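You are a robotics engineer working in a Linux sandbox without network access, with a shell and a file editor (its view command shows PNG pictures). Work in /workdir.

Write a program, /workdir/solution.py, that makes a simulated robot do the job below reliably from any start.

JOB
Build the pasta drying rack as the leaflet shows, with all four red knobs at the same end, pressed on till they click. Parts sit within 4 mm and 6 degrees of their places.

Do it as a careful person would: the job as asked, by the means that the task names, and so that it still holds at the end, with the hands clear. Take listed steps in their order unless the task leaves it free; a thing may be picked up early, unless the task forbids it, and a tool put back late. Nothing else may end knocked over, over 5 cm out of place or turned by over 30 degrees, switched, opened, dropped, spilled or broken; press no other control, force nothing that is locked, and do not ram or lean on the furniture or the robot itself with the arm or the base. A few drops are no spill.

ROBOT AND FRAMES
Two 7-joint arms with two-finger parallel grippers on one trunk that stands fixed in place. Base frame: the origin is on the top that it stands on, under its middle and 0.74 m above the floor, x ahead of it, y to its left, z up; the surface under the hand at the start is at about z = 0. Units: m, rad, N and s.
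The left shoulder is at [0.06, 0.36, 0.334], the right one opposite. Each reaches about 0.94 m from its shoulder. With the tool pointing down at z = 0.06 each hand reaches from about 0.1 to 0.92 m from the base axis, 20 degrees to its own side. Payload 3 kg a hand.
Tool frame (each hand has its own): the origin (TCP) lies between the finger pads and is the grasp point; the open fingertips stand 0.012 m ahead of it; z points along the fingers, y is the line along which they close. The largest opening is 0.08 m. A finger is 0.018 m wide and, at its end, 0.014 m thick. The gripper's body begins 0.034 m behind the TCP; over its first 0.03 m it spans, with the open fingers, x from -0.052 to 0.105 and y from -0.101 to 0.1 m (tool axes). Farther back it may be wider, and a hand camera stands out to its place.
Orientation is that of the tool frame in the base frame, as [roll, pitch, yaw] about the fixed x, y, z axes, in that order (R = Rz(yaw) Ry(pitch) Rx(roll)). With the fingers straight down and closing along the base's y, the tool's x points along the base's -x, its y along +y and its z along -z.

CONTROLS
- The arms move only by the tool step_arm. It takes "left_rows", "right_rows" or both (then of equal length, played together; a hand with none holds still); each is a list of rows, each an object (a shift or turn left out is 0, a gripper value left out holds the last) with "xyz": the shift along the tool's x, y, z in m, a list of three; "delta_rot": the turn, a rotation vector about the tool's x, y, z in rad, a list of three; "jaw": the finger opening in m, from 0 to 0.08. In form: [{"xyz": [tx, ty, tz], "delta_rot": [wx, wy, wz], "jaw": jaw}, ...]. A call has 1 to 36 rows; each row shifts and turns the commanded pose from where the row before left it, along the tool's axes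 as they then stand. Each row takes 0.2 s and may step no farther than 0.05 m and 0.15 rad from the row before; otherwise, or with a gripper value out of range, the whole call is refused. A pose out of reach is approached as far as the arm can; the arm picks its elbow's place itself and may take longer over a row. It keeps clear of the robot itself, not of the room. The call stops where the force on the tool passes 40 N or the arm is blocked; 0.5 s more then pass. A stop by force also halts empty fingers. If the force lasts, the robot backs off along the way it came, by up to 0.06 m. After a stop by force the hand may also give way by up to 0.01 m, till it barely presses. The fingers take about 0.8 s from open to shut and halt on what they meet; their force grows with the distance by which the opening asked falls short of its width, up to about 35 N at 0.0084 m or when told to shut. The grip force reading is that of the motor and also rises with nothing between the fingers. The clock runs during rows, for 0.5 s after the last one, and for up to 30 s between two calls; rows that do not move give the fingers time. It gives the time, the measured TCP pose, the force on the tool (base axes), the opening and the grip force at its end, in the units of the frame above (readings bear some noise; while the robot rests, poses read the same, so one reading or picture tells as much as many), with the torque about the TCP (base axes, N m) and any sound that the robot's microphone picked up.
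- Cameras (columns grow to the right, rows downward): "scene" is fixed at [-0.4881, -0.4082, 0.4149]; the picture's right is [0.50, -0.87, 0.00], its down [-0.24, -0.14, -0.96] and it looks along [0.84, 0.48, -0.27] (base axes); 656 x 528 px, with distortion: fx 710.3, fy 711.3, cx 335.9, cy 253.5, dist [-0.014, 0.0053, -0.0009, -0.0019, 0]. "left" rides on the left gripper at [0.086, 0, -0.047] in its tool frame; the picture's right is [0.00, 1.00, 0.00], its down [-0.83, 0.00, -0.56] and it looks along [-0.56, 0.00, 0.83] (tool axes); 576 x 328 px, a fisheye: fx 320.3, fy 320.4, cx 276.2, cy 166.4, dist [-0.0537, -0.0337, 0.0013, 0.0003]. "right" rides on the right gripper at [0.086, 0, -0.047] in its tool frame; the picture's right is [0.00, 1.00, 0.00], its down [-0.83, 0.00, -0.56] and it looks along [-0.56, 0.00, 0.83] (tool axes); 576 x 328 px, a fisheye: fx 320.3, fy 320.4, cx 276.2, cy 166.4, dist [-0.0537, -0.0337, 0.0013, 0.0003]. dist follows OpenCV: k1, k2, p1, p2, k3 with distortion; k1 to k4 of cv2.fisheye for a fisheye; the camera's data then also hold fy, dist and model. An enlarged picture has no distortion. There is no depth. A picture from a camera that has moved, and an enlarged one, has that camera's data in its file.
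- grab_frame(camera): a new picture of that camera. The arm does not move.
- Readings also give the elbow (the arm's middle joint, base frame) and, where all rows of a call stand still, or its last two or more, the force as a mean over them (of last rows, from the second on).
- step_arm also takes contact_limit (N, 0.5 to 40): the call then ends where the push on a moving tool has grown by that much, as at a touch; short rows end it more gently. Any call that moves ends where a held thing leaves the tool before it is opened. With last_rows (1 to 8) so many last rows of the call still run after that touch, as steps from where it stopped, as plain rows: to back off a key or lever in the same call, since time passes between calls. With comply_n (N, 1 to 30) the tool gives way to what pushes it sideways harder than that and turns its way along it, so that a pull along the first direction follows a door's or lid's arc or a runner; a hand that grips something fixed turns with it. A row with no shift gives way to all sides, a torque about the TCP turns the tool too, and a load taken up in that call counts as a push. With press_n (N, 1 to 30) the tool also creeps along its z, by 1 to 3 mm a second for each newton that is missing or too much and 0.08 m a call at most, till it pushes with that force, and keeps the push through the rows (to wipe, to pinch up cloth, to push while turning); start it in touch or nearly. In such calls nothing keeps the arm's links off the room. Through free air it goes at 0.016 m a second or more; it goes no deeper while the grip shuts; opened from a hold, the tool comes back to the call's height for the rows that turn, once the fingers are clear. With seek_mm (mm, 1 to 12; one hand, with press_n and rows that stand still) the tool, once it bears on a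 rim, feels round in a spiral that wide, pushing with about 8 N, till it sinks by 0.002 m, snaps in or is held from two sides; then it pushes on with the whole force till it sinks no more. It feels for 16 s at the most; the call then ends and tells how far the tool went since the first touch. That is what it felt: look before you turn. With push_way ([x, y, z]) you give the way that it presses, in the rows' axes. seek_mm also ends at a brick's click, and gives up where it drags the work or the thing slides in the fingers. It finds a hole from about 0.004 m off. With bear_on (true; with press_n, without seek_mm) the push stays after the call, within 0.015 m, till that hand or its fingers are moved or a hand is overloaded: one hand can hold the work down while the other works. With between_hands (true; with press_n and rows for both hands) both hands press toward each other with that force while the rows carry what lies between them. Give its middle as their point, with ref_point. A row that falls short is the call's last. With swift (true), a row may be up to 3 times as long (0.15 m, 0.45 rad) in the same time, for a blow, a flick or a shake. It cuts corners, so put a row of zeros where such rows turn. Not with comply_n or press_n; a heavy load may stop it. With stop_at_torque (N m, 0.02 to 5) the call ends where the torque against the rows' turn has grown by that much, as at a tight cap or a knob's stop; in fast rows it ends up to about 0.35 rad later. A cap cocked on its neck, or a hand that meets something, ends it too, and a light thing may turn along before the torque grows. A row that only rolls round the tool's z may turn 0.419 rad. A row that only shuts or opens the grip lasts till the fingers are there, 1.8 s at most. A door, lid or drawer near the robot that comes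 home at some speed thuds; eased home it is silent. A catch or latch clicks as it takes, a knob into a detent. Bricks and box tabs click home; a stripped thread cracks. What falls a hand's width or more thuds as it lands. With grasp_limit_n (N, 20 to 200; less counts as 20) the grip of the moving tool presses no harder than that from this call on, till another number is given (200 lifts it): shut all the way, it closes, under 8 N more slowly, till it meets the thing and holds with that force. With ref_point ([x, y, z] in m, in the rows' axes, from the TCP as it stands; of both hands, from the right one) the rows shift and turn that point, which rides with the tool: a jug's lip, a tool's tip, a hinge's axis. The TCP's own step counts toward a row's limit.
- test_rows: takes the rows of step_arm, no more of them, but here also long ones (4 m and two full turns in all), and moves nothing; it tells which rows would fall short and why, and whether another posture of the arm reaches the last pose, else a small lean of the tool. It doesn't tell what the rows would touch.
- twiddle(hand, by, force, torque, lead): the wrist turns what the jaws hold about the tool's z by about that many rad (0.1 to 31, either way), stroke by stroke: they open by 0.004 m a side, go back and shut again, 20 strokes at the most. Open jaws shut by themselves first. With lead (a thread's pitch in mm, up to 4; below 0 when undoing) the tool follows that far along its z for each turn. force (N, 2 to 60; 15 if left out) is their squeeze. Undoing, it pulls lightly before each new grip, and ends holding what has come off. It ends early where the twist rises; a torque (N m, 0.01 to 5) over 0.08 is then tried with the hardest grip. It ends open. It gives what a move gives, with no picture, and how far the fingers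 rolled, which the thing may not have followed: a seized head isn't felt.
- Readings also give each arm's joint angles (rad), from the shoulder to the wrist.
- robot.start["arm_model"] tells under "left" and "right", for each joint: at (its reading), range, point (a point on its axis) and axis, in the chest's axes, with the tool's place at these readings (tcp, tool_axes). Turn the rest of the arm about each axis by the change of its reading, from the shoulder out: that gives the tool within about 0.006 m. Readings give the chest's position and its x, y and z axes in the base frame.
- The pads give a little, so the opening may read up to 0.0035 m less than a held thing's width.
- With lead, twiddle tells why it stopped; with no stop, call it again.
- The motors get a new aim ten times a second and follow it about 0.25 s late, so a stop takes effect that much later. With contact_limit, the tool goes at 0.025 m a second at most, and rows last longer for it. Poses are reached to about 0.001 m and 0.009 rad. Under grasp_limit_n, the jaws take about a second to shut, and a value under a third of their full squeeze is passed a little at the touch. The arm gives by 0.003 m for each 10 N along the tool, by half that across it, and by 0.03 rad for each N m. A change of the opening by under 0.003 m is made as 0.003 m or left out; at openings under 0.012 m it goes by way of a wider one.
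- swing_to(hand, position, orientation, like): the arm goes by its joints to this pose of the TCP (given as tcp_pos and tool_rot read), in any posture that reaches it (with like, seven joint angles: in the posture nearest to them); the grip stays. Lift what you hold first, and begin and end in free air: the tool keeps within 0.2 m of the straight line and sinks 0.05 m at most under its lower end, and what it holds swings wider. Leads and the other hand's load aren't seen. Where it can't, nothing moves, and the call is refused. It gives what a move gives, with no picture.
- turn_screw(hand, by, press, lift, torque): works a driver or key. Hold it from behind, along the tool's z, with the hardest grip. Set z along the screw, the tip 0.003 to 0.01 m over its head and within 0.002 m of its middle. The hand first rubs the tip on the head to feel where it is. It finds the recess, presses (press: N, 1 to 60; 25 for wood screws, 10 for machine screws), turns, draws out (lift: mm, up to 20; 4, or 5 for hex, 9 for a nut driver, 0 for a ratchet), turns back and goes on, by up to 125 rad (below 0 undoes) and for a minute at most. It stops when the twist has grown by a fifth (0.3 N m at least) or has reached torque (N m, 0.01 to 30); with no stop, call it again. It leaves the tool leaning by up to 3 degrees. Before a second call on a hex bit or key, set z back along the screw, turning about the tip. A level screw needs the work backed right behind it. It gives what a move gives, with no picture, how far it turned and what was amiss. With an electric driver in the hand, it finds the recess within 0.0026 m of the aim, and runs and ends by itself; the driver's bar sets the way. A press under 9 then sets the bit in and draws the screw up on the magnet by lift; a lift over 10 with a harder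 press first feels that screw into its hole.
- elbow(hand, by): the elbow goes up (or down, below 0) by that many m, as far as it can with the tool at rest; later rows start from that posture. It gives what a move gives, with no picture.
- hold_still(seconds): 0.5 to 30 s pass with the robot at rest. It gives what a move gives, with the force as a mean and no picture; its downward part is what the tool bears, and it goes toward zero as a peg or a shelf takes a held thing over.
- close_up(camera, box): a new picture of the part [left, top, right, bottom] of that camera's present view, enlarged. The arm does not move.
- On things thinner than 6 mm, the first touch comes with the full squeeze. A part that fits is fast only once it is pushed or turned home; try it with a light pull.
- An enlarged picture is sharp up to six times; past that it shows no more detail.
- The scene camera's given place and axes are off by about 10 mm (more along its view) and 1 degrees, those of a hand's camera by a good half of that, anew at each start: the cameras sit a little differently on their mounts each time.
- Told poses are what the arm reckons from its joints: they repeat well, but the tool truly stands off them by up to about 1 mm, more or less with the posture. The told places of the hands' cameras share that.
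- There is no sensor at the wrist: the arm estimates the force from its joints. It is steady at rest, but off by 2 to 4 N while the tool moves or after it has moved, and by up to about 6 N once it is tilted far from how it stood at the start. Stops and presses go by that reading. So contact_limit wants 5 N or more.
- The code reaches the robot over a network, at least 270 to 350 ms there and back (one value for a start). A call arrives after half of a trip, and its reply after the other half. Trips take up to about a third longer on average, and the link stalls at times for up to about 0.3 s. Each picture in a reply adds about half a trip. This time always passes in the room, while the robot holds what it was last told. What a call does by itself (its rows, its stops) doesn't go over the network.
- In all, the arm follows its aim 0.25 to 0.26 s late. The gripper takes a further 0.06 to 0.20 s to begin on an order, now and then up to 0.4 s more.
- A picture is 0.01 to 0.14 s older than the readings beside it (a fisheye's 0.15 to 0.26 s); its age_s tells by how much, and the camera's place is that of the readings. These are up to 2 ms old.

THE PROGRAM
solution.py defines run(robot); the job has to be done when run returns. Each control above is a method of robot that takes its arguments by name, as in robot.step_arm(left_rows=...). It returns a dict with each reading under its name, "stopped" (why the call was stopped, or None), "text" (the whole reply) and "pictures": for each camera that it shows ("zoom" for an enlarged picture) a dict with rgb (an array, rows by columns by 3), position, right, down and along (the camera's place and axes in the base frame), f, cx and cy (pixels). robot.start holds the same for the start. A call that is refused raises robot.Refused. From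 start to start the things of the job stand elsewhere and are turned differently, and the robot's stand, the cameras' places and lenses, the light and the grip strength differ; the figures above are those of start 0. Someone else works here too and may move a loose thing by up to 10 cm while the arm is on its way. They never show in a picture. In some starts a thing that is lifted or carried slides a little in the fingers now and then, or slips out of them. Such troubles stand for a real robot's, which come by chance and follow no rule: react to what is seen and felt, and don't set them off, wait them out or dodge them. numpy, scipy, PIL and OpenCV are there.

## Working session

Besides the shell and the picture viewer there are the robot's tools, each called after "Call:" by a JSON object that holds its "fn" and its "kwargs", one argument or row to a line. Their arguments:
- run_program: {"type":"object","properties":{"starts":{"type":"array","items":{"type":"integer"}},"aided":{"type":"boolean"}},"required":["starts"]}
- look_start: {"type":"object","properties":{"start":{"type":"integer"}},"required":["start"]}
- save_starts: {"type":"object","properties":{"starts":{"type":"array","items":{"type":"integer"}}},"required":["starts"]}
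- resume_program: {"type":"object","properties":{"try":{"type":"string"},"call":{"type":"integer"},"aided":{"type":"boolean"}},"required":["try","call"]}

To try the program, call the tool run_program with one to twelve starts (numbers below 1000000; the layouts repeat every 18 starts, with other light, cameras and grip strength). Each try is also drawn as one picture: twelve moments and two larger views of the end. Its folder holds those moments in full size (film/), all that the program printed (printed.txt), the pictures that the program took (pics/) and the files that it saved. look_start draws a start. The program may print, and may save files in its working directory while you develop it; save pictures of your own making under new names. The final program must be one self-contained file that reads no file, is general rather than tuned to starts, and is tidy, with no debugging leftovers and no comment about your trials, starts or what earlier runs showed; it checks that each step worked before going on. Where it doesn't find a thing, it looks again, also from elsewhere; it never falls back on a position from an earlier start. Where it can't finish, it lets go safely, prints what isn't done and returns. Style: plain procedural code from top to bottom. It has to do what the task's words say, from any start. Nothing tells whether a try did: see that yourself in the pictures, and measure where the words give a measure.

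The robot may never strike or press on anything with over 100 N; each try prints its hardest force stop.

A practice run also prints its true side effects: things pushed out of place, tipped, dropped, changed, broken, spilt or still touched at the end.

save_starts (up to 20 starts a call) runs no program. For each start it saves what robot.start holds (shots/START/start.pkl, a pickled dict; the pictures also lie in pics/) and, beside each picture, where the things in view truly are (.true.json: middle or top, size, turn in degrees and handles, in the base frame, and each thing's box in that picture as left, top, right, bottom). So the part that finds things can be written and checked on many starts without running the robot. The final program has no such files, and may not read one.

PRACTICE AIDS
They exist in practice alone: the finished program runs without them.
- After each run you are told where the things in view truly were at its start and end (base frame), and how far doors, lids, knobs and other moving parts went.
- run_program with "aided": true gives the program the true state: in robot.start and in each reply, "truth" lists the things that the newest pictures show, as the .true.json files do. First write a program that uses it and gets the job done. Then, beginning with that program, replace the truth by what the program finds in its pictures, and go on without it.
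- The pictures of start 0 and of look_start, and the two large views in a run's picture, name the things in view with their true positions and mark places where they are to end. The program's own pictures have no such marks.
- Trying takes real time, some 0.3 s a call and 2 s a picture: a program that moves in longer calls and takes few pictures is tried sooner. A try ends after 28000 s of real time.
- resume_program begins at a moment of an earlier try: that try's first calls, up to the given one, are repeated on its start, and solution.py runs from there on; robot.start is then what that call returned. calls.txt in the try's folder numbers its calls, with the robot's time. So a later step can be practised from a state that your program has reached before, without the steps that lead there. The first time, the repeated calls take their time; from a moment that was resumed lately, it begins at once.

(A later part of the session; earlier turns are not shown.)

Call:
{"fn": "run_program", "kwargs": {
  "starts": [110,120,121,130,131,132],
  "aided": true
}}

```text
start 110: the program ran to its end; ended at 1894 s after 838 calls; force stops 0; side effects: none; picture: runs/034_start110/film.png
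truly, at the start (base frame, m): pasta rack base middle [0.237, -0.005, 0.019], turned 51.0 degrees; flour tray middle [0.393, -0.261, 0.018], turned -95.0 degrees; rack upright middle [0.315, -0.362, 0.094], turned -95.0 degrees; rack upright middle [0.31, -0.427, 0.094], turned -95.0 degrees; drying rod middle [0.242, 0.364, 0.027], turned 168.0 degrees; drying rod middle [0.291, 0.354, 0.027], turned 168.0 degrees; drying rod middle [0.34, 0.343, 0.027], turned 168.0 degrees; drying rod middle [0.389, 0.332, 0.027], turned -12.0 degrees; rod knob middle [0.242, -0.211, 0.021], turned -5.0 degrees; rod knob middle [0.237, -0.271, 0.021], turned -5.0 degrees; rod knob middle [0.301, -0.216, 0.021], turned -5.0 degrees; rod knob middle [0.297, -0.276, 0.021], turned -5.0 degrees; pasta rack leaflet middle [0.582, 0.263, 0.133], turned -88.0 degrees; gingham napkin middle [0.326, -0.618, 0.021], its own corners [[0.291, -0.567, 0.0], [0.237, -0.638, 0.0], [0.436, -0.716, 0.0], [0.397, -0.549, 0.0]], 32% lying open; upright board middle [0.318, -0.318, 0.015], turned -95.0 degrees; rod board middle [0.315, 0.348, 0.014], turned -102.0 degrees
truly, at the end (base frame, m): pasta rack base middle [0.37, 0.036, 0.019], turned 90.0 degrees; flour tray middle [0.371, 0.035, 0.04], turned -90.0 degrees; rack upright middle [0.37, -0.054, 0.094], turned -90.0 degrees; rack upright middle [0.371, 0.125, 0.094], turned -90.0 degrees; drying rod middle [0.437, 0.038, 0.159], turned -180.0 degrees; drying rod middle [0.392, 0.037, 0.159], turned 180.0 degrees; drying rod middle [0.348, 0.038, 0.159], turned 179.0 degrees; drying rod middle [0.304, 0.038, 0.159], turned 180.0 degrees; rod knob middle [0.391, -0.072, 0.159], turned 0.0 degrees; rod knob middle [0.437, -0.071,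 0.159], turned -180.0 degrees; rod knob middle [0.304, -0.071, 0.159], turned 0.0 degrees; rod knob middle [0.348, -0.072, 0.159], turned 0.0 degrees; gingham napkin middle [0.326, -0.618, 0.021], its own corners [[0.291, -0.567, 0.0], [0.237, -0.638, 0.0], [0.436, -0.716, 0.0], [0.397, -0.549, 0.0]], 32% lying open; rod board middle [0.315, 0.348, 0.014], turned -102.0 degrees; upright board middle [0.32, -0.318, 0.015], turned -95.0 degrees; pasta rack leaflet middle [0.582, 0.263, 0.133], turned -88.0 degrees
Setback: the knob cannot be held as it has to be.
The rack is built.

start 120: the program ran to its end; ended at 1543 s after 716 calls; force stops 0; side effects: none; picture: runs/034_start120/film.png
truly, at the start (base frame, m): pasta rack base middle [0.246, 0.094, 0.019], turned -175.0 degrees; flour tray middle [0.432, -0.103, 0.018], turned -49.0 degrees; rack upright middle [0.329, -0.258, 0.094], turned -86.0 degrees; rack upright middle [0.334, -0.323, 0.094], turned -86.0 degrees; drying rod middle [0.258, 0.348, 0.027], turned -171.0 degrees; drying rod middle [0.308, 0.355, 0.027], turned -171.0 degrees; drying rod middle [0.358, 0.363, 0.027], turned -171.0 degrees; drying rod middle [0.407, 0.371, 0.027], turned 9.0 degrees; rod knob middle [0.233, -0.12, 0.021], turned 4.0 degrees; rod knob middle [0.238, -0.18, 0.021], turned 4.0 degrees; rod knob middle [0.293, -0.115, 0.021], turned 4.0 degrees; rod knob middle [0.297, -0.175, 0.021], turned 4.0 degrees; pasta rack leaflet middle [0.607, 0.304, 0.133], turned -88.0 degrees; upright board middle [0.325, -0.213, 0.015], turned -86.0 degrees; rod board middle [0.332, 0.359, 0.014], turned -81.0 degrees; gingham napkin middle [0.326, -0.518, 0.021], its own corners [[0.291, -0.467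, 0.0], [0.237, -0.538, 0.0], [0.437, -0.616, 0.0], [0.397, -0.449, 0.0]], 32% lying open
truly, at the end (base frame, m): pasta rack base middle [0.36, 0.089, 0.019], turned 100.0 degrees; flour tray middle [0.359, 0.088, 0.04], turned -80.0 degrees; rack upright middle [0.344, 0.178, 0.094], turned 100.0 degrees; rack upright middle [0.375, 0.0, 0.094], turned 100.0 degrees; drying rod middle [0.424, 0.102, 0.159], turned -170.0 degrees; drying rod middle [0.381, 0.094, 0.159], turned -170.0 degrees; drying rod middle [0.338, 0.087, 0.159], turned -170.0 degrees; drying rod middle [0.294, 0.079, 0.159], turned -170.0 degrees; rod knob middle [0.4, -0.013, 0.159], turned 10.0 degrees; rod knob middle [0.443, -0.006, 0.159], turned 10.0 degrees; rod knob middle [0.313, -0.028, 0.159], turned 10.0 degrees; rod knob middle [0.357, -0.021, 0.159], turned 10.0 degrees; gingham napkin middle [0.326, -0.518, 0.021], its own corners [[0.291, -0.467, 0.0], [0.237, -0.538, 0.0], [0.437, -0.616, 0.0], [0.397, -0.449, 0.0]], 32% lying open; rod board middle [0.332, 0.359, 0.014], turned -81.0 degrees; pasta rack leaflet middle [0.607, 0.304, 0.133], turned -88.0 degrees
The rack is built.

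start 121: the program ran to its end; ended at 1808 s after 829 calls; force stops 0; side effects: none; picture: runs/034_start121/film.png
truly, at the start (base frame, m): pasta rack base middle [0.241, -0.017, 0.019], turned 144.0 degrees; flour tray middle [0.408, -0.242, 0.018], turned -24.0 degrees; rack upright middle [0.33, -0.349, 0.094], turned -85.0 degrees; rack upright middle [0.335, -0.414, 0.094], turned -85.0 degrees; drying rod middle [0.253, 0.299, 0.027], turned 178.0 degrees; drying rod middle [0.304, 0.297, 0.027], turned 178.0 degrees; drying rod middle [0.354, 0.295, 0.027], turned 178.0 degrees; drying rod middle [0.404, 0.293, 0.027], turned -2.0 degrees; rod knob middle [0.233, -0.212, 0.021], turned 5.0 degrees; rod knob middle [0.238, -0.272, 0.021], turned 5.0 degrees; rod knob middle [0.292, -0.207, 0.021], turned 5.0 degrees; rod knob middle [0.298, -0.266, 0.021], turned 5.0 degrees; pasta rack leaflet middle [0.574, 0.194, 0.133], turned -89.0 degrees; upright board middle [0.326, -0.304, 0.015], turned -85.0 degrees; gingham napkin middle [0.326, -0.618, 0.021], its own corners [[0.291, -0.567, 0.0], [0.237, -0.638, 0.0], [0.437, -0.716, 0.0], [0.397, -0.549, 0.0]], 32% lying open
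truly, at the end (base frame, m): pasta rack base middle [0.369, 0.001, 0.019], turned 90.0 degrees; flour tray middle [0.369, 0.001, 0.04], turned -90.0 degrees; rack upright middle [0.369, -0.089, 0.094], turned 90.0 degrees; rack upright middle [0.369, 0.091, 0.094], turned 90.0 degrees; drying rod middle [0.435, 0.002, 0.159], turned 180.0 degrees; drying rod middle [0.391, 0.002, 0.159], turned 180.0 degrees; drying rod middle [0.347, 0.002, 0.159], turned 180.0 degrees; drying rod middle [0.303, 0.003, 0.159], turned 180.0 degrees; rod knob middle [0.39, -0.107, 0.159], turned 0.0 degrees; rod knob middle [0.435, -0.107, 0.159], turned 0.0 degrees; rod knob middle [0.303, -0.106, 0.159], turned 0.0 degrees; rod knob middle [0.347, -0.107, 0.159], turned 0.0 degrees; gingham napkin middle [0.326, -0.618, 0.021], its own corners [[0.291, -0.567, 0.0], [0.237, -0.638, 0.0], [0.437, -0.716, 0.0], [0.397, -0.549, 0.0]], 32% lying open; upright board middle [0.328, -0.304, 0.015], turned -85.0 degrees; rod board middle [0.329, 0.296, 0.014], turned -92.0 degrees; pasta rack leaflet middle [0.574, 0.194, 0.133], turned -89.0 degrees
Setback: the fingers met something beside the rod.
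The rack is built.

start 130: the program ran to its end; ended at 1390 s after 663 calls; force stops 0; side effects: none; picture: runs/034_start130/film.png
truly, at the start (base frame, m): pasta rack base middle [0.256, 0.102, 0.019], turned 174.0 degrees; flour tray middle [0.424, -0.093, 0.018], turned -141.0 degrees; rack upright middle [0.342, -0.242, 0.094], turned -86.0 degrees; rack upright middle [0.347, -0.307, 0.094], turned -86.0 degrees; drying rod middle [0.229, 0.418, 0.027], turned -179.0 degrees; drying rod middle [0.28, 0.419, 0.027], turned -179.0 degrees; drying rod middle [0.33, 0.42, 0.027], turned -179.0 degrees; drying rod middle [0.38, 0.422, 0.027], turned 1.0 degrees; rod knob middle [0.246, -0.104, 0.021], turned 4.0 degrees; rod knob middle [0.251, -0.164, 0.021], turned 4.0 degrees; rod knob middle [0.306, -0.099, 0.021], turned 4.0 degrees; rod knob middle [0.311, -0.159, 0.021], turned 4.0 degrees; pasta rack leaflet middle [0.543, 0.317, 0.133], turned -90.0 degrees; rod board middle [0.305, 0.42, 0.014], turned -89.0 degrees; upright board middle [0.339, -0.197, 0.015], turned -86.0 degrees
truly, at the end (base frame, m): pasta rack base middle [0.35, 0.109, 0.019], turned 90.0 degrees; flour tray middle [0.35, 0.108, 0.04], turned 89.0 degrees; rack upright middle [0.35, 0.199, 0.094], turned 90.0 degrees; rack upright middle [0.35, 0.019, 0.094], turned 90.0 degrees; drying rod middle [0.416, 0.111, 0.159], turned 180.0 degrees; drying rod middle [0.372, 0.111, 0.159], turned -180.0 degrees; drying rod middle [0.328, 0.111, 0.159], turned 180.0 degrees; drying rod middle [0.284, 0.111, 0.159], turned 180.0 degrees; rod knob middle [0.372, 0.002, 0.159], turned 0.0 degrees; rod knob middle [0.416, 0.002, 0.159], turned 0.0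 degrees; rod knob middle [0.284, 0.002, 0.159], turned 0.0 degrees; rod knob middle [0.328, 0.002, 0.159], turned 0.0 degrees; gingham napkin middle [0.326, -0.518, 0.021], its own corners [[0.291, -0.467, 0.0], [0.237, -0.538, 0.0], [0.436, -0.616, 0.0], [0.397, -0.449, 0.0]], 32% lying open; pasta rack leaflet middle [0.543, 0.317, 0.133], turned -90.0 degrees; rod board middle [0.305, 0.42, 0.014], turned -89.0 degrees
The rack is built.

start 131: the program ran to its end; ended at 1928 s after 893 calls; force stops 0; side effects: none; picture: runs/034_start131/film.png
truly, at the start (base frame, m): pasta rack base middle [0.337, 0.195, 0.019], turned -99.0 degrees; flour tray middle [0.442, -0.021, 0.018], turned -126.0 degrees; rack upright middle [0.328, -0.16, 0.094], turned -90.0 degrees; rack upright middle [0.328, -0.225, 0.094], turned -90.0 degrees; drying rod middle [0.245, 0.563, 0.027], turned 174.0 degrees; drying rod middle [0.295, 0.557, 0.027], turned 174.0 degrees; drying rod middle [0.346, 0.552, 0.027], turned 174.0 degrees; drying rod middle [0.395, 0.547, 0.027], turned -6.0 degrees; rod knob middle [0.243, -0.015, 0.021], turned 0.0 degrees; rod knob middle [0.243, -0.075, 0.021], turned 0.0 degrees; rod knob middle [0.303, -0.015, 0.021], turned 0.0 degrees; rod knob middle [0.303, -0.075, 0.021], turned 0.0 degrees; rod board middle [0.32, 0.555, 0.014], turned -96.0 degrees; pasta rack leaflet middle [0.596, 0.498, 0.133], turned -85.0 degrees; upright board middle [0.328, -0.115, 0.015], turned -90.0 degrees
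truly, at the end (base frame, m): pasta rack base middle [0.369, 0.201, 0.019], turned -90.0 degrees; flour tray middle [0.37, 0.201, 0.04], turned 90.0 degrees; rack upright middle [0.37, 0.291, 0.094], turned 90.0 degrees; rack upright middle [0.369, 0.111, 0.094], turned 90.0 degrees; drying rod middle [0.435, 0.202, 0.159], turned 180.0 degrees; drying rod middle [0.392, 0.202, 0.159], turned 180.0 degrees; drying rod middle [0.347, 0.203, 0.159], turned 180.0 degrees; drying rod middle [0.304, 0.202, 0.159], turned 180.0 degrees; rod knob middle [0.347, 0.094, 0.159], turned 0.0 degrees; rod knob middle [0.435, 0.093, 0.159], turned 0.0 degrees; rod knob middle [0.304, 0.093, 0.159], turned 0.0 degrees; rod knob middle [0.391, 0.093, 0.159], turned 0.0 degrees; gingham napkin middle [0.326, -0.418, 0.021], its own corners [[0.291, -0.367, 0.0], [0.237, -0.438, 0.0], [0.437, -0.516, 0.0], [0.397, -0.349, 0.0]], 32% lying open; pasta rack leaflet middle [0.596, 0.498, 0.133], turned -85.0 degrees; rod board middle [0.321, 0.555, 0.014], turned -96.0 degrees
Setback: the tray slipped out of the fingers.
Setback: the tray has been moved.
Setback: the tray lies where it cannot be taken.
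Setback: the tray has been moved.
Setback: the tray has been moved.
Setback: the tray lies where it cannot be taken.
Setback: the tray lies where it cannot be taken.
Setback: the tray lies where it cannot be taken.
Setback: the knob has been moved.
The rack is built.

start 132: the program ran to its end; ended at 1414 s after 679 calls; force stops 0; side effects: none; picture: runs/034_start132/film.png
truly, at the start (base frame, m): pasta rack base middle [0.243, 0.104, 0.019], turned 42.0 degrees; flour tray middle [0.418, -0.16, 0.018], turned -132.0 degrees; rack upright middle [0.354, -0.252, 0.094], turned -78.0 degrees; rack upright middle [0.367, -0.316, 0.094], turned -78.0 degrees; drying rod middle [0.227, 0.412, 0.027], turned -168.0 degrees; drying rod middle [0.276, 0.423, 0.027], turned -168.0 degrees; drying rod middle [0.326, 0.433, 0.027], turned -168.0 degrees; drying rod middle [0.374, 0.444, 0.027], turned 12.0 degrees; rod knob middle [0.241, -0.127, 0.021], turned 12.0 degrees; rod knob middle [0.253, -0.186, 0.021], turned 12.0 degrees; rod knob middle [0.3, -0.115, 0.021], turned 12.0 degrees; rod knob middle [0.312, -0.174, 0.021], turned 12.0 degrees; pasta rack leaflet middle [0.579, 0.34, 0.133], turned -86.0 degrees; upright board middle [0.345, -0.208, 0.015], turned -78.0 degrees; rod board middle [0.301, 0.428, 0.014], turned -78.0 degrees
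truly, at the end (base frame, m): pasta rack base middle [0.369, 0.111, 0.019], turned 90.0 degrees; flour tray middle [0.368, 0.11, 0.04], turned -90.0 degrees; rack upright middle [0.369, 0.201, 0.094], turned 90.0 degrees; rack upright middle [0.369, 0.021, 0.094], turned 90.0 degrees; drying rod middle [0.435, 0.112, 0.159], turned 180.0 degrees; drying rod middle [0.391, 0.113, 0.159], turned -180.0 degrees; drying rod middle [0.347, 0.113, 0.159], turned -180.0 degrees; drying rod middle [0.303, 0.112, 0.159], turned -180.0 degrees; rod knob middle [0.391, 0.003, 0.159], turned 0.0 degrees; rod knob middle [0.435, 0.003, 0.159], turned 0.0 degrees; rod knob middle [0.304, 0.003, 0.159], turned 0.0 degrees; rod knob middle [0.347, 0.004, 0.159], turned 0.0 degrees; gingham napkin middle [0.326, -0.518, 0.021], its own corners [[0.291, -0.467, 0.0], [0.237, -0.538, 0.0], [0.437, -0.616, 0.0], [0.397, -0.449, 0.0]], 32% lying open; pasta rack leaflet middle [0.579, 0.34, 0.133], turned -86.0 degrees; rod board middle [0.301, 0.428, 0.014], turned -78.0 degrees
The rack is built.
```

```bash
cd /workdir; cat tmp/lie.txt; cat t; cat dev/off.py; ./t 034_start131 'fit_tray' 90 170
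```

```text
13 52s ok ok ok ok ok ok ok ok okP FAIL[400,-162,-16][29,-90,0]the upright UNTAKEABLE.
0 59s ok ok FAIL[357,-203,-16][-49,-90,0]the upright UNTAKEABLE. ok ok ok ok ok ok ok
5 138s ok ok ok ok ok ok ok ok ok okP
17 154s ok ok ok okP ok ok ok ok ok ok
4 243s ok ok ok ok ok ok ok ok ok ok
7 220s ok ok ok ok ok ok ok ok ok ok
2 80s ok ok FAIL[58,7,8][0,0,-86]the tray UNTAKEABLE. FAIL[-14,11,8][0,0,40]the tray UNTAKEABLE. FAIL[24,21,8][0,0,-91]the tray UNTAKEABLE. FAIL[21,49,8][0,0,104]the tray UNTAKEABLE. FAIL[-3,-71,8][0,0,-131]the tray UNTAKEABLE. FAIL[49,-113,-24][0,0,0]the tray UNTAKEABLE.
13 71s FAIL[-48,-154,-24][0,0,71]the tray UNTAKEABLE. FAIL[-36,-12,8][0,0,-84]the tray UNTAKEABLE. ok FAIL[74,63,8][0,0,-10]the tray UNTAKEABLE. FAIL[-15,-59,8][0,0,135]the tray UNTAKEABLE. FAIL[138,47,8][0,0,-69]the tray UNTAKEABLE. ok FAIL[70,99,8][0,0,-87]the tray UNTAKEABLE.
0 74s FAIL[-10,-4,8][0,0,59]the tray UNTAKEABLE. FAIL[66,51,8][0,0,24]the tray UNTAKEABLE. FAIL[-2,26,8][0,0,135]the tray UNTAKEABLE. FAIL[-33,19,8][0,0,83]the tray UNTAKEABLE. FAIL[-18,11,8][0,0,66]the tray UNTAKEABLE. FAIL[28,-52,8][0,0,-148]the tray UNTAKEABLE. ok FAIL[174,103,-24][0,0,-28]the tray UNTAKEABLE.
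5 78s FAIL[12,-66,8][0,0,-132]the tray UNTAKEABLE. FAIL[-20,-29,8][0,0,52]the tray UNTAKEABLE. FAIL[-31,60,8][0,0,-155]the tray UNTAKEABLE. FAIL[-2,2,8][0,0,66]the tray UNTAKEABLE. FAIL[158,4,8][0,0,-126]the tray UNTAKEABLE. FAIL[-28,72,8][0,0,-24]the tray UNTAKEABLE. FAIL[-6,7,8][0,0,17]the tray UNTAKEABLE. FAIL[18,48,8][0,0,-126]the tray UNTAKEABLE.
2 115s ok ok ok ok okP ok ok ok ok FAIL[-185,-58,-15][0,1,76]the rod UNTAKEABLE.
13 121s FAIL[-278,-176,-15][0,1,71]the rod UNTAKEABLE. okP ok FAIL[-194,-56,7][0,1,10]the left hand found no place to look from. ok ok ok FAIL[-244,-151,-15][0,1,119]the rod UNTAKEABLE. FAIL[-249,-55,-15][0,1,-7]the rod UNTAKEABLE. ok
0 110s ok FAIL[-186,-53,-15][0,1,139]the rod UNTAKEABLE. FAIL[-230,-126,-15][0,1,-149]the rod UNTAKEABLE. ok ok FAIL[-261,-102,-15][0,1,100]the rod UNTAKEABLE. okP okP ok ok
5 129s FAIL[-218,-88,-15][0,1,-132]the rod UNTAKEABLE. ok FAIL[-243,-54,-15][0,1,-172]the rod UNTAKEABLE. FAIL[-166,-31,-25][0,1,-89]the rod UNTAKEABLE. ok okP ok ok okP ok
17 127s FAIL[-203,-5,-15][0,1,-131]the rod UNTAKEABLE. FAIL[-211,-65,7][0,1,-179]the rod UNTAKEABLE. ok ok ok okP FAIL[-163,-32,7][0,1,41]the rod UNTAKEABLE. ok ok ok
4 109s FAIL[-216,-91,7][0,1,25]the rod UNTAKEABLE. FAIL[-253,-101,-15][0,1,2]the rod UNTAKEABLE. ok FAIL[-249,48,-15][0,1,174]the rod UNTAKEABLE. FAIL[-187,-62,7][0,1,-133]the rod UNTAKEABLE. FAIL[-208,-215,-15][0,1,-45]the rod UNTAKEABLE. FAIL[-205,-60,-15][0,1,171]the rod UNTAKEABLE. ok FAIL[-264,-49,-15][0,1,-180]the rod UNTAKEABLE. ok
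2 254s okP okPP okP okPP ok okP okPP okP okP ok
13 317s FAIL[89,-237,-21][0,0,71]the knob could not be carried over. okP FAIL[106,-39,11][84,90,0]the knob UNTAKEABLE. okP ok okP okP FAIL[224,-67,-11][136,90,0]the left hand found no place to look from. okPP okP
0 1014s FAIL[115,-79,-21][0,0,59]the knob UNTAKEABLE. FAIL[210,-4,-11][24,-90,0]the knob UNTAKEABLE. FAIL[205,-260,-21][41,-90,0]the knob UNTAKEABLE. FAIL[91,-45,11][0,0,135]the knob UNTAKEABLE. FAIL[95,-43,11][0,0,83]the knob UNTAKEABLE. FAIL[228,-52,-11][139,-90,0]the knob UNTAKEABLE. okPP FAIL[67,-170,-21][-148,-90,0]the knob UNTAKEABLE. okP okP
5 825s FAIL[173,-115,-11][-132,-90,0]the knob UNTAKEABLE. okP okPP FAIL[208,-99,-11][-172,-90,0]the knob UNTAKEABLE. FAIL[127,-63,11][0,0,52]the left hand found no place to watch from. ok okP FAIL[107,58,11][0,0,-155]the knob UNTAKEABLE. okPP okP
17 432s okP okP ok FAIL[115,-36,11][0,0,-104]the knob UNTAKEABLE. okP okP FAIL[218,-107,-11][-43,-90,0]the knob UNTAKEABLE. FAIL[145,-25,-21][0,0,57]the knob UNTAKEABLE. FAIL[76,-75,-21][73,90,0]the knob UNTAKEABLE. FAIL[98,-38,11][0,0,92]the knob UNTAKEABLE.
#!/bin/bash
# usage: t RUN FROM N [width]
./tr.sh "$1" "$2" ${4:-200} | python3 dev/sq.py | sed 's/\(> pick.\{100\}\).*/\1/; s/\(> lay_fingers.\{7\}\).*/\1/; s/,1[23][0-9]\.[0-9]\]0/]0/g' | grep -v CHECKPOINT | sed "s/the force on the tool changed.*got\"//" | grep -v "${5:-^$}" | head -$3
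# offline helpers: load src + logs
import pickle, sys, os, glob
import numpy as np, cv2
G={}
def load(parts=None):
    fs=sorted(glob.glob('/workdir/src/*.py'))
    src=''.join(open(f).read() for f in fs)
    exec(compile(src,'solution','exec'),G)
    return G
load(); globals().update(G)
np.set_printoptions(precision=3,suppress=True,linewidth=200)
def rawlog(run):
    return sum((pickle.load(open(f,'rb')) for f in glob.glob('/workdir/runs/%s/log.pkl'%run) or sorted(glob.glob('/workdir/data/log_%s_*.pkl'%run))),[])
def runs(prefix): return [f.split('/')[-1] for f in sorted(glob.glob('/workdir/runs/%s*'%prefix))]
def pics(run,by=None):
    L=rawlog(run)
    out=[]
    for d in L:
        if by and by not in d['by']: continue
        d=dict(d); d['rgb']=cv2.imdecode(d['rgb'],1).astype(np.float32); out.append(SimpleNamespace(**d))
    return out
def bgr(p): return np.ascontiguousarray(p.rgb.astype(np.uint8)[...,::-1])
def sheet(ims,cols,out='/workdir/tmp/m.png',labels=None):
    h=max(i.shape[0] for i in ims); w=max(i.shape[1] for i in ims); T=[]
    for n,i in enumerate(ims):
        if i.ndim==2: i=np.dstack([i]*3)
        t=np.zeros((h,w,3),np.uint8); t[:i.shape[0],:i.shape[1]]=i
        if labels: cv2.putText(t,str(labels[n]),(4,14),0,0.5,(0,255,255),1)
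        T.append(t)
    while len(T)%cols: T.append(np.zeros_like(T[0]))
    cv2.imwrite(out,np.vstack([np.hstack(T[i:i+cols]) for i in range(0,len(T),cols)]))
SH={v.name:v for v in G.values() if isinstance(v,SimpleNamespace) and hasattr(v,'edges')}
def draw(p,fits,size=576,crop=None,edges=None):
    """fits: list of (shape, pose in camera frame)"""
    im=bgr(p); o=np.zeros(2); n=len(im)
    if crop:
        px=np.vstack([project(p,apply(s,sh.skin)) for sh,s in fits]); lo,hi=px.min(0),px.max(0)
        n=int(min(len(im),(hi-lo).max()*crop)); o=np.clip((lo+hi)/2-n/2,0,len(im)-n).astype(int)
        im=im[o[1]:o[1]+n,o[0]:o[0]+n]
    k=size/n; im=cv2.resize(im,(size,size),interpolation=cv2.INTER_CUBIC if k>1 else cv2.INTER_AREA)
    for sh,seen in fits:
        it=note(sh,p.pose@seen); e=sh.edges[in_sight(p.pose,apply(it.pose,sh.edges[:,:3]),p.hands)]; forget(it)
        s=scan(p,e,seen,0.001)
        if s is None: continue
        ok=((s.strength>0)&(abs(s.offsets)<s.near[:,None])).any(1)
        for q,g in zip(s.pixels,ok):
            q=(q-o+.5)*k-.5
            cv2.circle(im,(int(round(q[0])),int(round(q[1]))),1,(0,255,0) if g else (255,0,255),-1)
    return im
def fake(start=2):
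    st=pickle.load(open('/workdir/shots/%d/start.pkl'%start,'rb'))
    begin(SimpleNamespace(start=st))
def put(hand,pose,jaw=None):
    q=posture(hand,pose); assert q is not None
    S.read[hand+'_joint angles']=q; S.read[hand+'_tcp_pos']=pose[:3,3]; S.read[hand+'_tool_rot']=Rotation.from_matrix(pose[:3,:3]).as_euler('xyz'); S.aim[hand]=pose
    if jaw is not None: S.read[hand+'_gripper_width']=jaw
    return q
def T(p,r): return frame(np.array(p)*1e-3,Rotation.from_euler('xyz',r,degrees=True).as_matrix())
def state(run,n):
    class Un(pickle.Unpickler):
        def persistent_load(self,n): return G[n.upper()]
    fake(int(run.split('start')[1])%18); vars(S).update(Un(open('/workdir/runs/%s/state%d.pkl'%(run,n),'rb')).load())
    for h in HANDS: put(h,S.aim[h])
def why(hand,pose,jaw,load=None,apart=()):
    q=posture(hand,pose) if pose.ndim==2 else pose
    if q is None: return 'no posture'
    import inspect
    out={}
    def prof(fr,ev,arg):
        if ev=='return' and fr.f_code.co_name=='clearance':
            for k,v in fr.f_locals.items():
                if k.startswith('to_') and v.min()<.02: out[k]=(round(float(v.min())*1e3,1),[int(i) for i in np.unravel_index(v.argmin(),v.shape)],v.shape)
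    sys.setprofile(prof); clearance(hand,q,surroundings(hand,apart),jaw,load); sys.setprofile(None)
    return out
== 034_start131
#112 243.3s > fit_tray []
 best tray [36,37] T[442.0,-21.1,9.6][-0.0,-0.1,53.8] d [0.3 -0.4 1.1 -0.3 -1.7 -4.7] q 0.97
 locate tray [36,37] T[442.1,-21.1,9.7][-0.1,-0.1,53.8] d [0. -0. 0.1 -0.6 -0.2 -0. ] q 0.97
#118 258.5s > pick [right,trayT[442.1,-21.1,9.7][-0.1,-0.1,53.8],[T[26.5,0.0,18.0][180.0,0.0,180.0],0.05,0.068,[0.0,0.
 locate tray [38] T[441.4,-21.4,9.7][-0.1,-0.1,53.5] d [-0.6 0.4 -0. 0. 0.3 -4.4] q 0.94
 best tray [38] T[441.3,-21.4,9.7][-0.1,-0.1,53.5] d [-0.1 -0. -0. 0. 0.2 -0.5] q 0.92
 #125 272.8s step_arm ['stopped in row 4 (right hand): the held thing left the tool'] r F[-0.8 -0.8 -1.1] M[0.05,-0.03,-0.12] p[456.2,-0.9,196.2] w12.4
 #125 272.8s move [right,T[457.1,-0.1,217.7][-179.9,0.1,-126.5]] -> False
 #125 272.8s travel [right,T[369.6,226.5,219.9][179.8,-0.0,-90.3]] -> False
#125 272.8s PRINT Setback: the tray slipped out of the fingers. ['fit_tray','carry','check_grip']
#127 274.9s > find_rack []
 inspect 42 b[369.5,201.0,31.9]0.94 u[-90.2,-0.1]0.77 u[90.0,-0.1]0.86
#142 308.6s > fit_tray []
#142 308.6s > survey [tray]
 best tray [47,48] T[484.6,-2.2,2.2][0.2,2.0,55.6] d [0.8 0.5 2.2 2.7 34.7 16.1] q 0.81
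 locate tray [47,48] T[484.7,-2.0,2.9][0.2,3.6,55.9] d [0.1 0. 0.8 -0.3 28.4 5.2] q 0.85
#157 359.0s > pick [right,trayT[484.7,-2.0,2.9][0.2,3.6,55.9],[T[-26.5,0.0,18.0][180.0,0.0,-0.0],0.05,0.068,[0.0,0.0,5
 locate tray [49] T[483.6,-4.7,3.4][0.1,3.6,55.3] d [-2.8 -0.6 0.3 -0. 0.5 -11.1] q 0.42
 best tray [49] T[483.0,-5.9,3.4][0.2,3.7,55.6] d [-1.3 -0.2 -0. -0. 0.1 6. ] q 0.64
#160 366.9s PRINT Setback: the tray has been moved. ['fit_tray','fetch','pick','take_hold','close_on']
#162 369.6s > find_rack []
 inspect 53 b[369.3,200.9,31.8]0.91 u[-90.1,-0.3]0.82 u[90.3,-0.1]0.89
#174 402.8s > fit_tray []
 best tray [54,55] T[482.4,-2.9,5.0][6.9,3.6,55.9] d [-0.7 1.4 4.1 119.5 63.8 5.4] q 0.94
 locate tray [54,55] T[482.4,-2.8,5.1][7.1,3.5,55.9] d [0. 0.1 0.2 4.2 -2.4 0.3] q 0.94
#182 423.1s PRINT Setback: the tray lies where it cannot be taken. ['fit_tray','fetch','rehandle']
#184 425.6s > find_rack []
 inspect 60 b[369.3,200.6,31.7]0.94 u[-89.9,-0.7]0.82 u[90.3,0.1]0.95
#198 456.5s > fit_tray []
 best tray [61,62] T[484.7,-2.3,2.6][0.1,2.0,55.6] d [0.8 -0. 2.1 2. 35.4 2.8] q 0.81
 locate tray [61,62] T[484.6,-2.4,2.6][0.3,2.5,55.6] d [-0.1 0. -0. 3.8 8.7 0.5] q 0.83
#202 467.0s > pick [right,trayT[484.6,-2.4,2.6][0.3,2.5,55.6],[T[-38.5,0.0,18.0][180.0,0.0,-0.0],0.05,0.068,[0.0,0.0,5
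 locate tray [63] T[482.2,-4.7,2.9][0.3,2.6,55.1] d [-3.3 0.7 0.2 -0. 0.4 -9.2] q 0.47
 best tray [63] T[481.1,-6.3,2.9][0.3,2.6,55.0] d [-1.9 0. -0.1 -0. 0.1 -1.8] q 0.59
#205 474.4s PRINT Setback: the tray has been moved. ['fit_tray','fetch','pick','take_hold','close_on']
#207 477.1s > find_rack []
 inspect 67 b[369.4,201.1,31.8]0.92 u[-90.0,-0.3]0.86 u[90.5,0.1]0.93
#222 514.9s > fit_tray []
 best tray [68,69] T[484.2,-2.9,1.8][0.2,-0.1,55.5] d [0.5 0.7 1.6 2.9 -1.4 17.3] q 0.77
 locate tray [68,69] T[484.7,-2.2,3.3][0.4,2.1,55.6] d [0.8 -0. 1.4 3.9 37.4 1.3] q 0.80
#226 525.7s > pick [right,trayT[484.7,-2.2,3.3][0.4,2.1,55.6],[T[-26.5,0.0,18.0][180.0,0.0,-0.0],0.05,0.068,[0.0,0.0,5
 locate tray [70] T[482.5,-4.3,3.6][0.4,2.1,55.0] d [-3. 0.6 0.2 -0. 0.4 -10.5] q 0.46
 best tray [70] T[482.2,-3.9,3.5][0.4,2.1,55.3] d [0.2 0.5 -0. 0. -0.1 5.5] q 0.60
#229 533.1s PRINT Setback: the tray has been moved. ['fit_tray','fetch','pick','take_hold','close_on']
#231 535.8s > find_rack []
 inspect 74 b[369.7,201.1,32.2]0.92 u[-90.2,-0.2]0.79 u[90.2,-0.0]0.88
#246 573.1s > fit_tray []
 best tray [75,76] T[482.5,-2.7,5.0][6.8,3.6,55.9] d [-0.6 1.4 4.7 117.5 63.3 4.7] q 0.93
 locate tray [75,76] T[482.5,-2.6,5.3][6.9,3.4,55.9] d [0. 0.1 0.2 3.2 -3. 0.4] q 0.92
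#254 594.7s PRINT Setback: the tray lies where it cannot be taken. ['fit_tray','fetch','rehandle']
#256 597.5s > find_rack []
 inspect 81 b[369.6,201.0,31.9]0.93 u[-90.1,-0.3]0.81 u[90.3,-0.0]0.89
#267 625.5s > fit_tray []
 best tray [82,83] T[483.3,-1.6,2.8][6.4,2.9,55.7] d [0.8 1.9 2.9 111.1 50.8 16.3] q 0.91
 locate tray [82,83] T[483.7,-1.4,4.2][6.3,4.1,55.9] d [0.3 0. 1.4 -2.2 21.5 0.9] q 0.87
#275 647.3s PRINT Setback: the tray lies where it cannot be taken. ['fit_tray','fetch','rehandle']
#277 649.9s > find_rack []
 inspect 88 b[369.6,200.7,31.8]0.95 u[-90.1,-0.4]0.82 u[90.1,-0.2]0.95
#291 683.4s > fit_tray []
 best tray [89,90] T[482.4,-2.9,5.0][6.7,3.6,56.0] d [-0.7 1.5 4.9 117.1 62.4 5.8] q 0.92
 locate tray [89,90] T[482.4,-2.8,5.3][6.9,3.4,56.0] d [0. 0.1 0.2 2.6 -2.6 0.3] q 0.92
#299 704.8s PRINT Setback: the tray lies where it cannot be taken. ['fit_tray','fetch','rehandle']
#301 707.4s > find_rack []
 inspect 95 b[369.6,200.9,31.8]0.94 u[-90.2,-0.3]0.86 u[90.4,0.1]0.94
#315 739.4s > fit_tray []
 best tray [96,97] T[483.9,-3.8,5.6][-0.0,2.8,55.8] d [0.1 0.3 -1.5 -0.2 48.3 7.3] q 0.87
 locate tray [96,97] T[483.8,-4.0,5.4][0.2,3.5,55.8] d [-0.2 0. -0.2 2.9 13.1 -0.3] q 0.88
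#319 749.6s > pick [right,trayT[483.8,-4.0,5.4][0.2,3.5,55.8],[T[-26.5,0.0,18.0][180.0,0.0,-0.0],0.05,0.068,[0.0,0.0,5
 locate tray [98] T[483.7,-4.0,5.6][0.1,3.5,55.6] d [-0.1 0.1 0.2 0. 0.2 -3.4] q 0.70
 best tray [98] T[483.8,-3.8,5.8][0.1,3.5,55.5] d [0.2 -0.1 0.2 0. 0.1 -0.8] q 0.68
 inspect 100 b[369.6,201.0,31.8]0.94 u[-90.2,-0.2]0.88 u[90.4,0.1]0.95
 locate tray [99,100] T[369.9,200.8,32.7][1.5,-0.0,-90.1] d [0. 0.1 0.1 9.5 0. 0.1] q 0.94
#340 804.9s > fit_rod [-0.066]
 inspect 102 b[369.5,200.8,31.8]0.93 u[-90.1,-0.2]0.88 u[90.5,0.2]0.96
 best rod [103,104] T[405.5,640.8,25.7][-0.0,-0.0,-96.2] d [-0.3 0.1 0.5 -0. -1. 0.1] q 0.62
 locate rod [103,104] T[405.5,640.7,25.6][-0.0,-0.0,-96.2] d [0. 0. -0.1 -0. 0.1 0. ] q 0.64
#354 835.9s > pick [left,rodT[405.5,640.7,25.6][0.0,-0.0,-96.2],[T[56.5,-0.0,-1.9][-180.0,15.0,-180.0],0.01,0.019,[0.0
 locate rod [105] T[405.0,641.1,25.7][0.0,-0.0,-96.1] d [-0.3 -0.5 0.1 0. -0.2 2.2] q 0.64
 best rod [105] T[405.1,641.1,25.8][0.0,-0.0,-96.1] d [-0. 0.1 0.1 0. -0.2 -0.7] q 0.65
 locate upright [106,107] T[369.3,291.0,159.5][-0.1,-0.0,-90.0] d [0.2 0.2 0.2 1.3 1.5 -0.4] q 0.93
 best rod [106,107] T[303.8,528.1,160.4][-0.0,0.2,-89.7] d [0.1 -0.1 1.3 -0. 4.5 7.5] q 0.86
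 steer True [0.0,0.3,0.4] [0.0,-0.4,0.5] [1. -0.2 0.2]
 locate upright [108] T[369.7,290.7,159.8][-0.0,0.0,-90.0] d [-0. -0. -0. -0.2 0.2 0.2] q 0.93
 steer True [0.7,0.3,0.3] [0.7,0.0,-0.3] [-0.4 0.6 -0.7]
#382 896.2s > find_threaded [-0.066]
 best rod [109,110] T[304.9,371.9,159.3][0.0,-0.0,-90.3] d [-5.4 1.1 -0.6 -0. -1.2 -4.3] q 0.72
 best rod [109,110] T[304.4,372.1,159.2][0.0,-0.0,-90.2] d [19.8 -0.5 -0.1 -0. -0.4 3.1] q 0.73
 locate rod [111] T[304.1,371.8,159.2][0.0,-0.0,-90.0] d [0.3 -0.3 -0. -0. -0. 2.7] q 0.72
 best rod [111] T[303.9,371.1,159.1][0.0,-0.0,-89.9] d [0.8 -0.2 -0.1 -0. 0.3 1.5] q 0.80
```

```bash
cd /workdir && cat tr.sh; for r in runs/0[23]*; do [ -f $r/trace.txt ] && grep -h "left the tool" $r/trace.txt | sed "s/^/$(basename $r) /; s/F\[[^]]*\]//; s/M\[[^]]*\]//; s/stopped in//; s/the held thing left the tool//" | cut -c1-150; done; ls runs | wc -l
```

```text
#!/bin/bash
# usage: tr.sh RUN [from-pattern]
for d in /workdir/runs/$1*; do echo "== $(basename $d)"; sed -n "/${2:-set_base}/,\$p" $d/trace.txt | sed 's/  */ /g; s/\[ /[/g; s/, /,/g' | cut -c1-${3:-260}; done
027_start39      #622 1231.6s swing_to ['heard: thud', 'stopped (right hand): '] r   p[270.2, 0.7, 195.9] w0.0
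027_start40      #123 262.0s step_arm [' row 7 (right hand): '] r   p[403.8, -108.8, 78.3] w29.4
028_start39      #45 94.0s step_arm [' row 6 (right hand): '] r   p[240.6, 9.2, 50.6] w28.3
028_start39      #139 282.2s step_arm [' row 7 (right hand): '] r   p[377.9, -271.1, 78.3] w26.6
028_start42      #144 321.3s step_arm [' row 5 (right hand): '] r   p[435.1, -139.0, 63.7] w15.3
028_start43      #232 514.3s swing_to ['heard: thud', 'stopped (right hand): '] r   p[392.0, -454.8, 376.4] w0.0
029_start55      #46 105.7s step_arm [' row 3 (right hand): '] r   p[285.9, 144.7, 50.2] w12.5
029_start55      #118 279.4s swing_to ['stopped (right hand): '] r   p[375.7, 50.9, 199.2] w0.0
030_start74      #74 173.4s swing_to ['heard: thud, thud', 'stopped (right hand): '] r   p[448.3, -121.2, 294.3] w0.0
030_start74      #156 427.0s swing_to ['heard: thud', 'stopped (right hand): '] r   p[321.3, -22.8, 335.8] w0.0
030_start75      #45 103.2s step_arm [' row 8 (right hand): '] r   p[239.8, 9.2, 50.1] w29.9
030_start75      #567 1243.3s step_arm [' row 7 (right hand): '] r   p[181.5, 38.2, 62.5] w0.0
030_start75      #617 1388.8s swing_to ['heard: thud', 'stopped (left hand): '] l   p[232.5, 62.6, 251.8] w0.0
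030_start78      #45 105.2s step_arm [' row 9 (right hand): '] r   p[299.7, 106.9, 50.7] w12.6
030_start79      #45 102.3s step_arm [' row 1 (right hand): '] r   p[257.0, 34.4, 60.0] w0.0
030_start82      #123 297.0s step_arm [' row 5 (right hand): '] r   p[367.6, -25.7, 60.7] w9.5
030_start85      #127 300.9s swing_to ['heard: thud', 'stopped (right hand): '] r   p[388.4, -213.3, 188.4] w0.0
030_start85      #844 1948.9s step_arm [' row 7 (left hand): '] l   p[287.3, -266.8, 49.1] w0.0
031_start93      #303 649.4s swing_to ['heard: thud', 'stopped (left hand): '] l   p[391.8, 313.9, 163.1] w0.0
031_start93      #597 1271.5s step_arm [' row 6 (left hand): '] l   p[181.0, 46.1, 66.9] w0.0
033_start102      #45 107.5s step_arm [' row 35 (right hand): '] r   p[334.5, 79.7, 60.6] w28.6
033_start110      #45 99.4s step_arm [' row 1 (right hand): '] r   p[236.6, -3.7, 49.6] w0.0
033_start110      #92 207.7s swing_to ['heard: thud', 'stopped (right hand): '] r   p[446.5, -46.2, 277.2] w0.0
033_start97      #67 157.7s step_arm [' row 21 (right hand): '] r   p[340.4, 71.8, 60.5] w0.0
034_start131      #125 272.8s step_arm [' row 4 (right hand): '] r   p[456.2, -0.9, 196.2] w12.4
120
```

```bash
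cd /workdir && grep -n "PRINT" runs/034_start110/trace.txt runs/034_start121/trace.txt | cut -c1-200; grep -B12 "PRINT Setback" runs/034_start121/trace.txt | cut -c1-220; grep -B40 "PRINT Setback" runs/034_start110/trace.txt | grep -v "^ *\(locate\|best\)\|CHECK" | cut -c1-220 | tail -20
```

```text
runs/034_start110/trace.txt:322:#766 1732.4s PRINT Setback: the knob cannot be held as it has to be. ['fit_knob', 'slip_knob_on', 'fetch']
runs/034_start110/trace.txt:352:#837 1886.4s PRINT The rack is built. 
runs/034_start121/trace.txt:176:#411 923.6s PRINT Setback: the fingers met something beside the rod. ['fit_rod', 'thread_rod', 'fetch', 'pick', 'take_hold', 'close_on']
runs/034_start121/trace.txt:357:#828 1801.2s PRINT The rack is built. 
  #393 879.7s pick  -> None
#393 879.7s > put_down [right,T[407.8, 389.0, 28.0][0.0, 0.2, -92.4]]
  #398 891.1s put_down  -> None
#402 900.6s > examine [left,rodT[407.8, 389.0, 28.0][0.0, 0.2, -92.4]]
     best rod [90, 91] T[409.2, 389.1, 27.4][-0.0, 0.0, -92.5] d [ 0.2 -0.2  1.1 -0.   0.1 -0.4] q 0.76
     locate rod [90, 91] T[409.2, 389.1, 27.5][-0.0, 0.0, -92.5] d [ 0.   0.   0.1 -0.   0.1 -0. ] q 0.76
  #406 909.7s examine  -> rodT[409.2, 389.1, 27.5][0.0, 0.0, -92.5]
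#406 909.7s > pick [left,rodT[409.2, 389.1, 27.5][0.0, 0.0, -92.5],[T[56.0, 0.3, -2.0][170.0, 0.0, 180.0],0.01,0.019,[0.0, 0.0, 50.0],T[0.0, 0.0, 0.0][10.0, 0.0, 0.0]]]
     locate rod [92] T[408.7, 389.8, 27.6][-0.0, 0.0, -92.5] d [-0.7 -0.5  0.1 -0.   0.1  0.2] q 0.91
     best rod [92] T[408.7, 389.9, 27.6][-0.0, 0.0, -92.5] d [-0.1  0.   0.1 -0.   0.1  0. ] q 0.89
     #411 923.6s step_arm ["stopped in row 12 (left hand): the force on the tool changed by as much as was asked; the commanded pose now lies on the row's line, as far along as the tool got"] l F[ 1.   0.2 -0.2] M[-0.12,
  #411 923.6s move [left,T[406.6, 334.0, 25.6][170.0, -0.0, 87.5]] -> False
#411 923.6s PRINT Setback: the fingers met something beside the rod. ['fit_rod', 'thread_rod', 'fetch', 'pick', 'take_hold', 'close_on']
   inspect 135 b[370.9, 36.0, 31.5]0.71 u[-89.4, -0.5, 128.4]0.82 u[90.0, -0.3, 127.7]0.85 r[-97.6, -67.1, 128.2]0.82 r[-94.2, -22.4, 128.2]0.81 r[-96.7, 21.6, 128.1]0.76 r[-102.2, 64.9, 128.0]0.87 k[106.3, -66.5, 126.9]
#696 1545.2s > examine [right,knobT[239.3, -271.4, 11.4][0.0, 0.0, 86.5]]
  #700 1560.1s examine  -> knobT[236.7, -270.9, 20.7][0.0, -0.1, -94.6]
#701 1566.4s > pick [left,knobT[236.7, -270.9, 20.7][0.0, -0.1, -94.6],[T[0.0, -0.0, 7.5][179.9, -20.0, -89.9],0.021,0.029,[49.8, -4.0, 21.4],T[0.0, 0.0, 0.0][-10.0, 0.0, 0.0]]]
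  #709 1587.7s pick  -> None
#709 1587.7s > put_down [left,T[177.6, -39.8, 10.3][0.0, -0.2, -90.1]]
  #715 1602.1s put_down  -> None
#718 1608.4s > examine [right,knobT[177.6, -39.8, 10.3][0.0, -0.2, -90.1]]
  #724 1622.4s examine  -> knobT[190.2, -40.0, 11.0][-0.0, -0.1, -90.3]
#731 1642.4s > pick [left,knobT[190.2, -40.0, 11.0][-0.0, -0.1, -90.3],[T[0.0, -0.0, 7.5][179.9, 0.0, -90.0],0.021,0.029,[0.0, 0.0, 50.0],T[0.0, 0.0, 0.0][-20.0, 0.0, 0.0]]]
  #739 1658.7s pick  -> None
#739 1658.7s > put_down [left,T[140.0, 120.0, 11.0][0.0, 0.0, 0.0]]
  #744 1676.0s put_down  -> None
#746 1683.1s > examine [right,knobT[140.0, 120.0, 11.0][0.0, 0.0, 0.0]]
  #752 1697.0s examine  -> knobT[139.2, 116.6, 10.8][0.0, 0.1, 0.6]
#754 1703.0s > pick [left,knobT[139.2, 116.6, 10.8][0.0, 0.1, 0.6],[T[-0.0, -0.0, 7.5][179.9, -20.0, 90.0],0.021,0.029,[0.0, 0.0, 50.0],T[0.0, 0.0, 0.0][0.0, 0.0, 0.0]]]
  #761 1720.4s pick  -> None
#761 1720.4s > put_down [left,T[177.6, -39.8, 10.3][0.0, -0.2, -90.1]]
  #766 1732.4s put_down  -> None
#766 1732.4s PRINT Setback: the knob cannot be held as it has to be. ['fit_knob', 'slip_knob_on', 'fetch']
```

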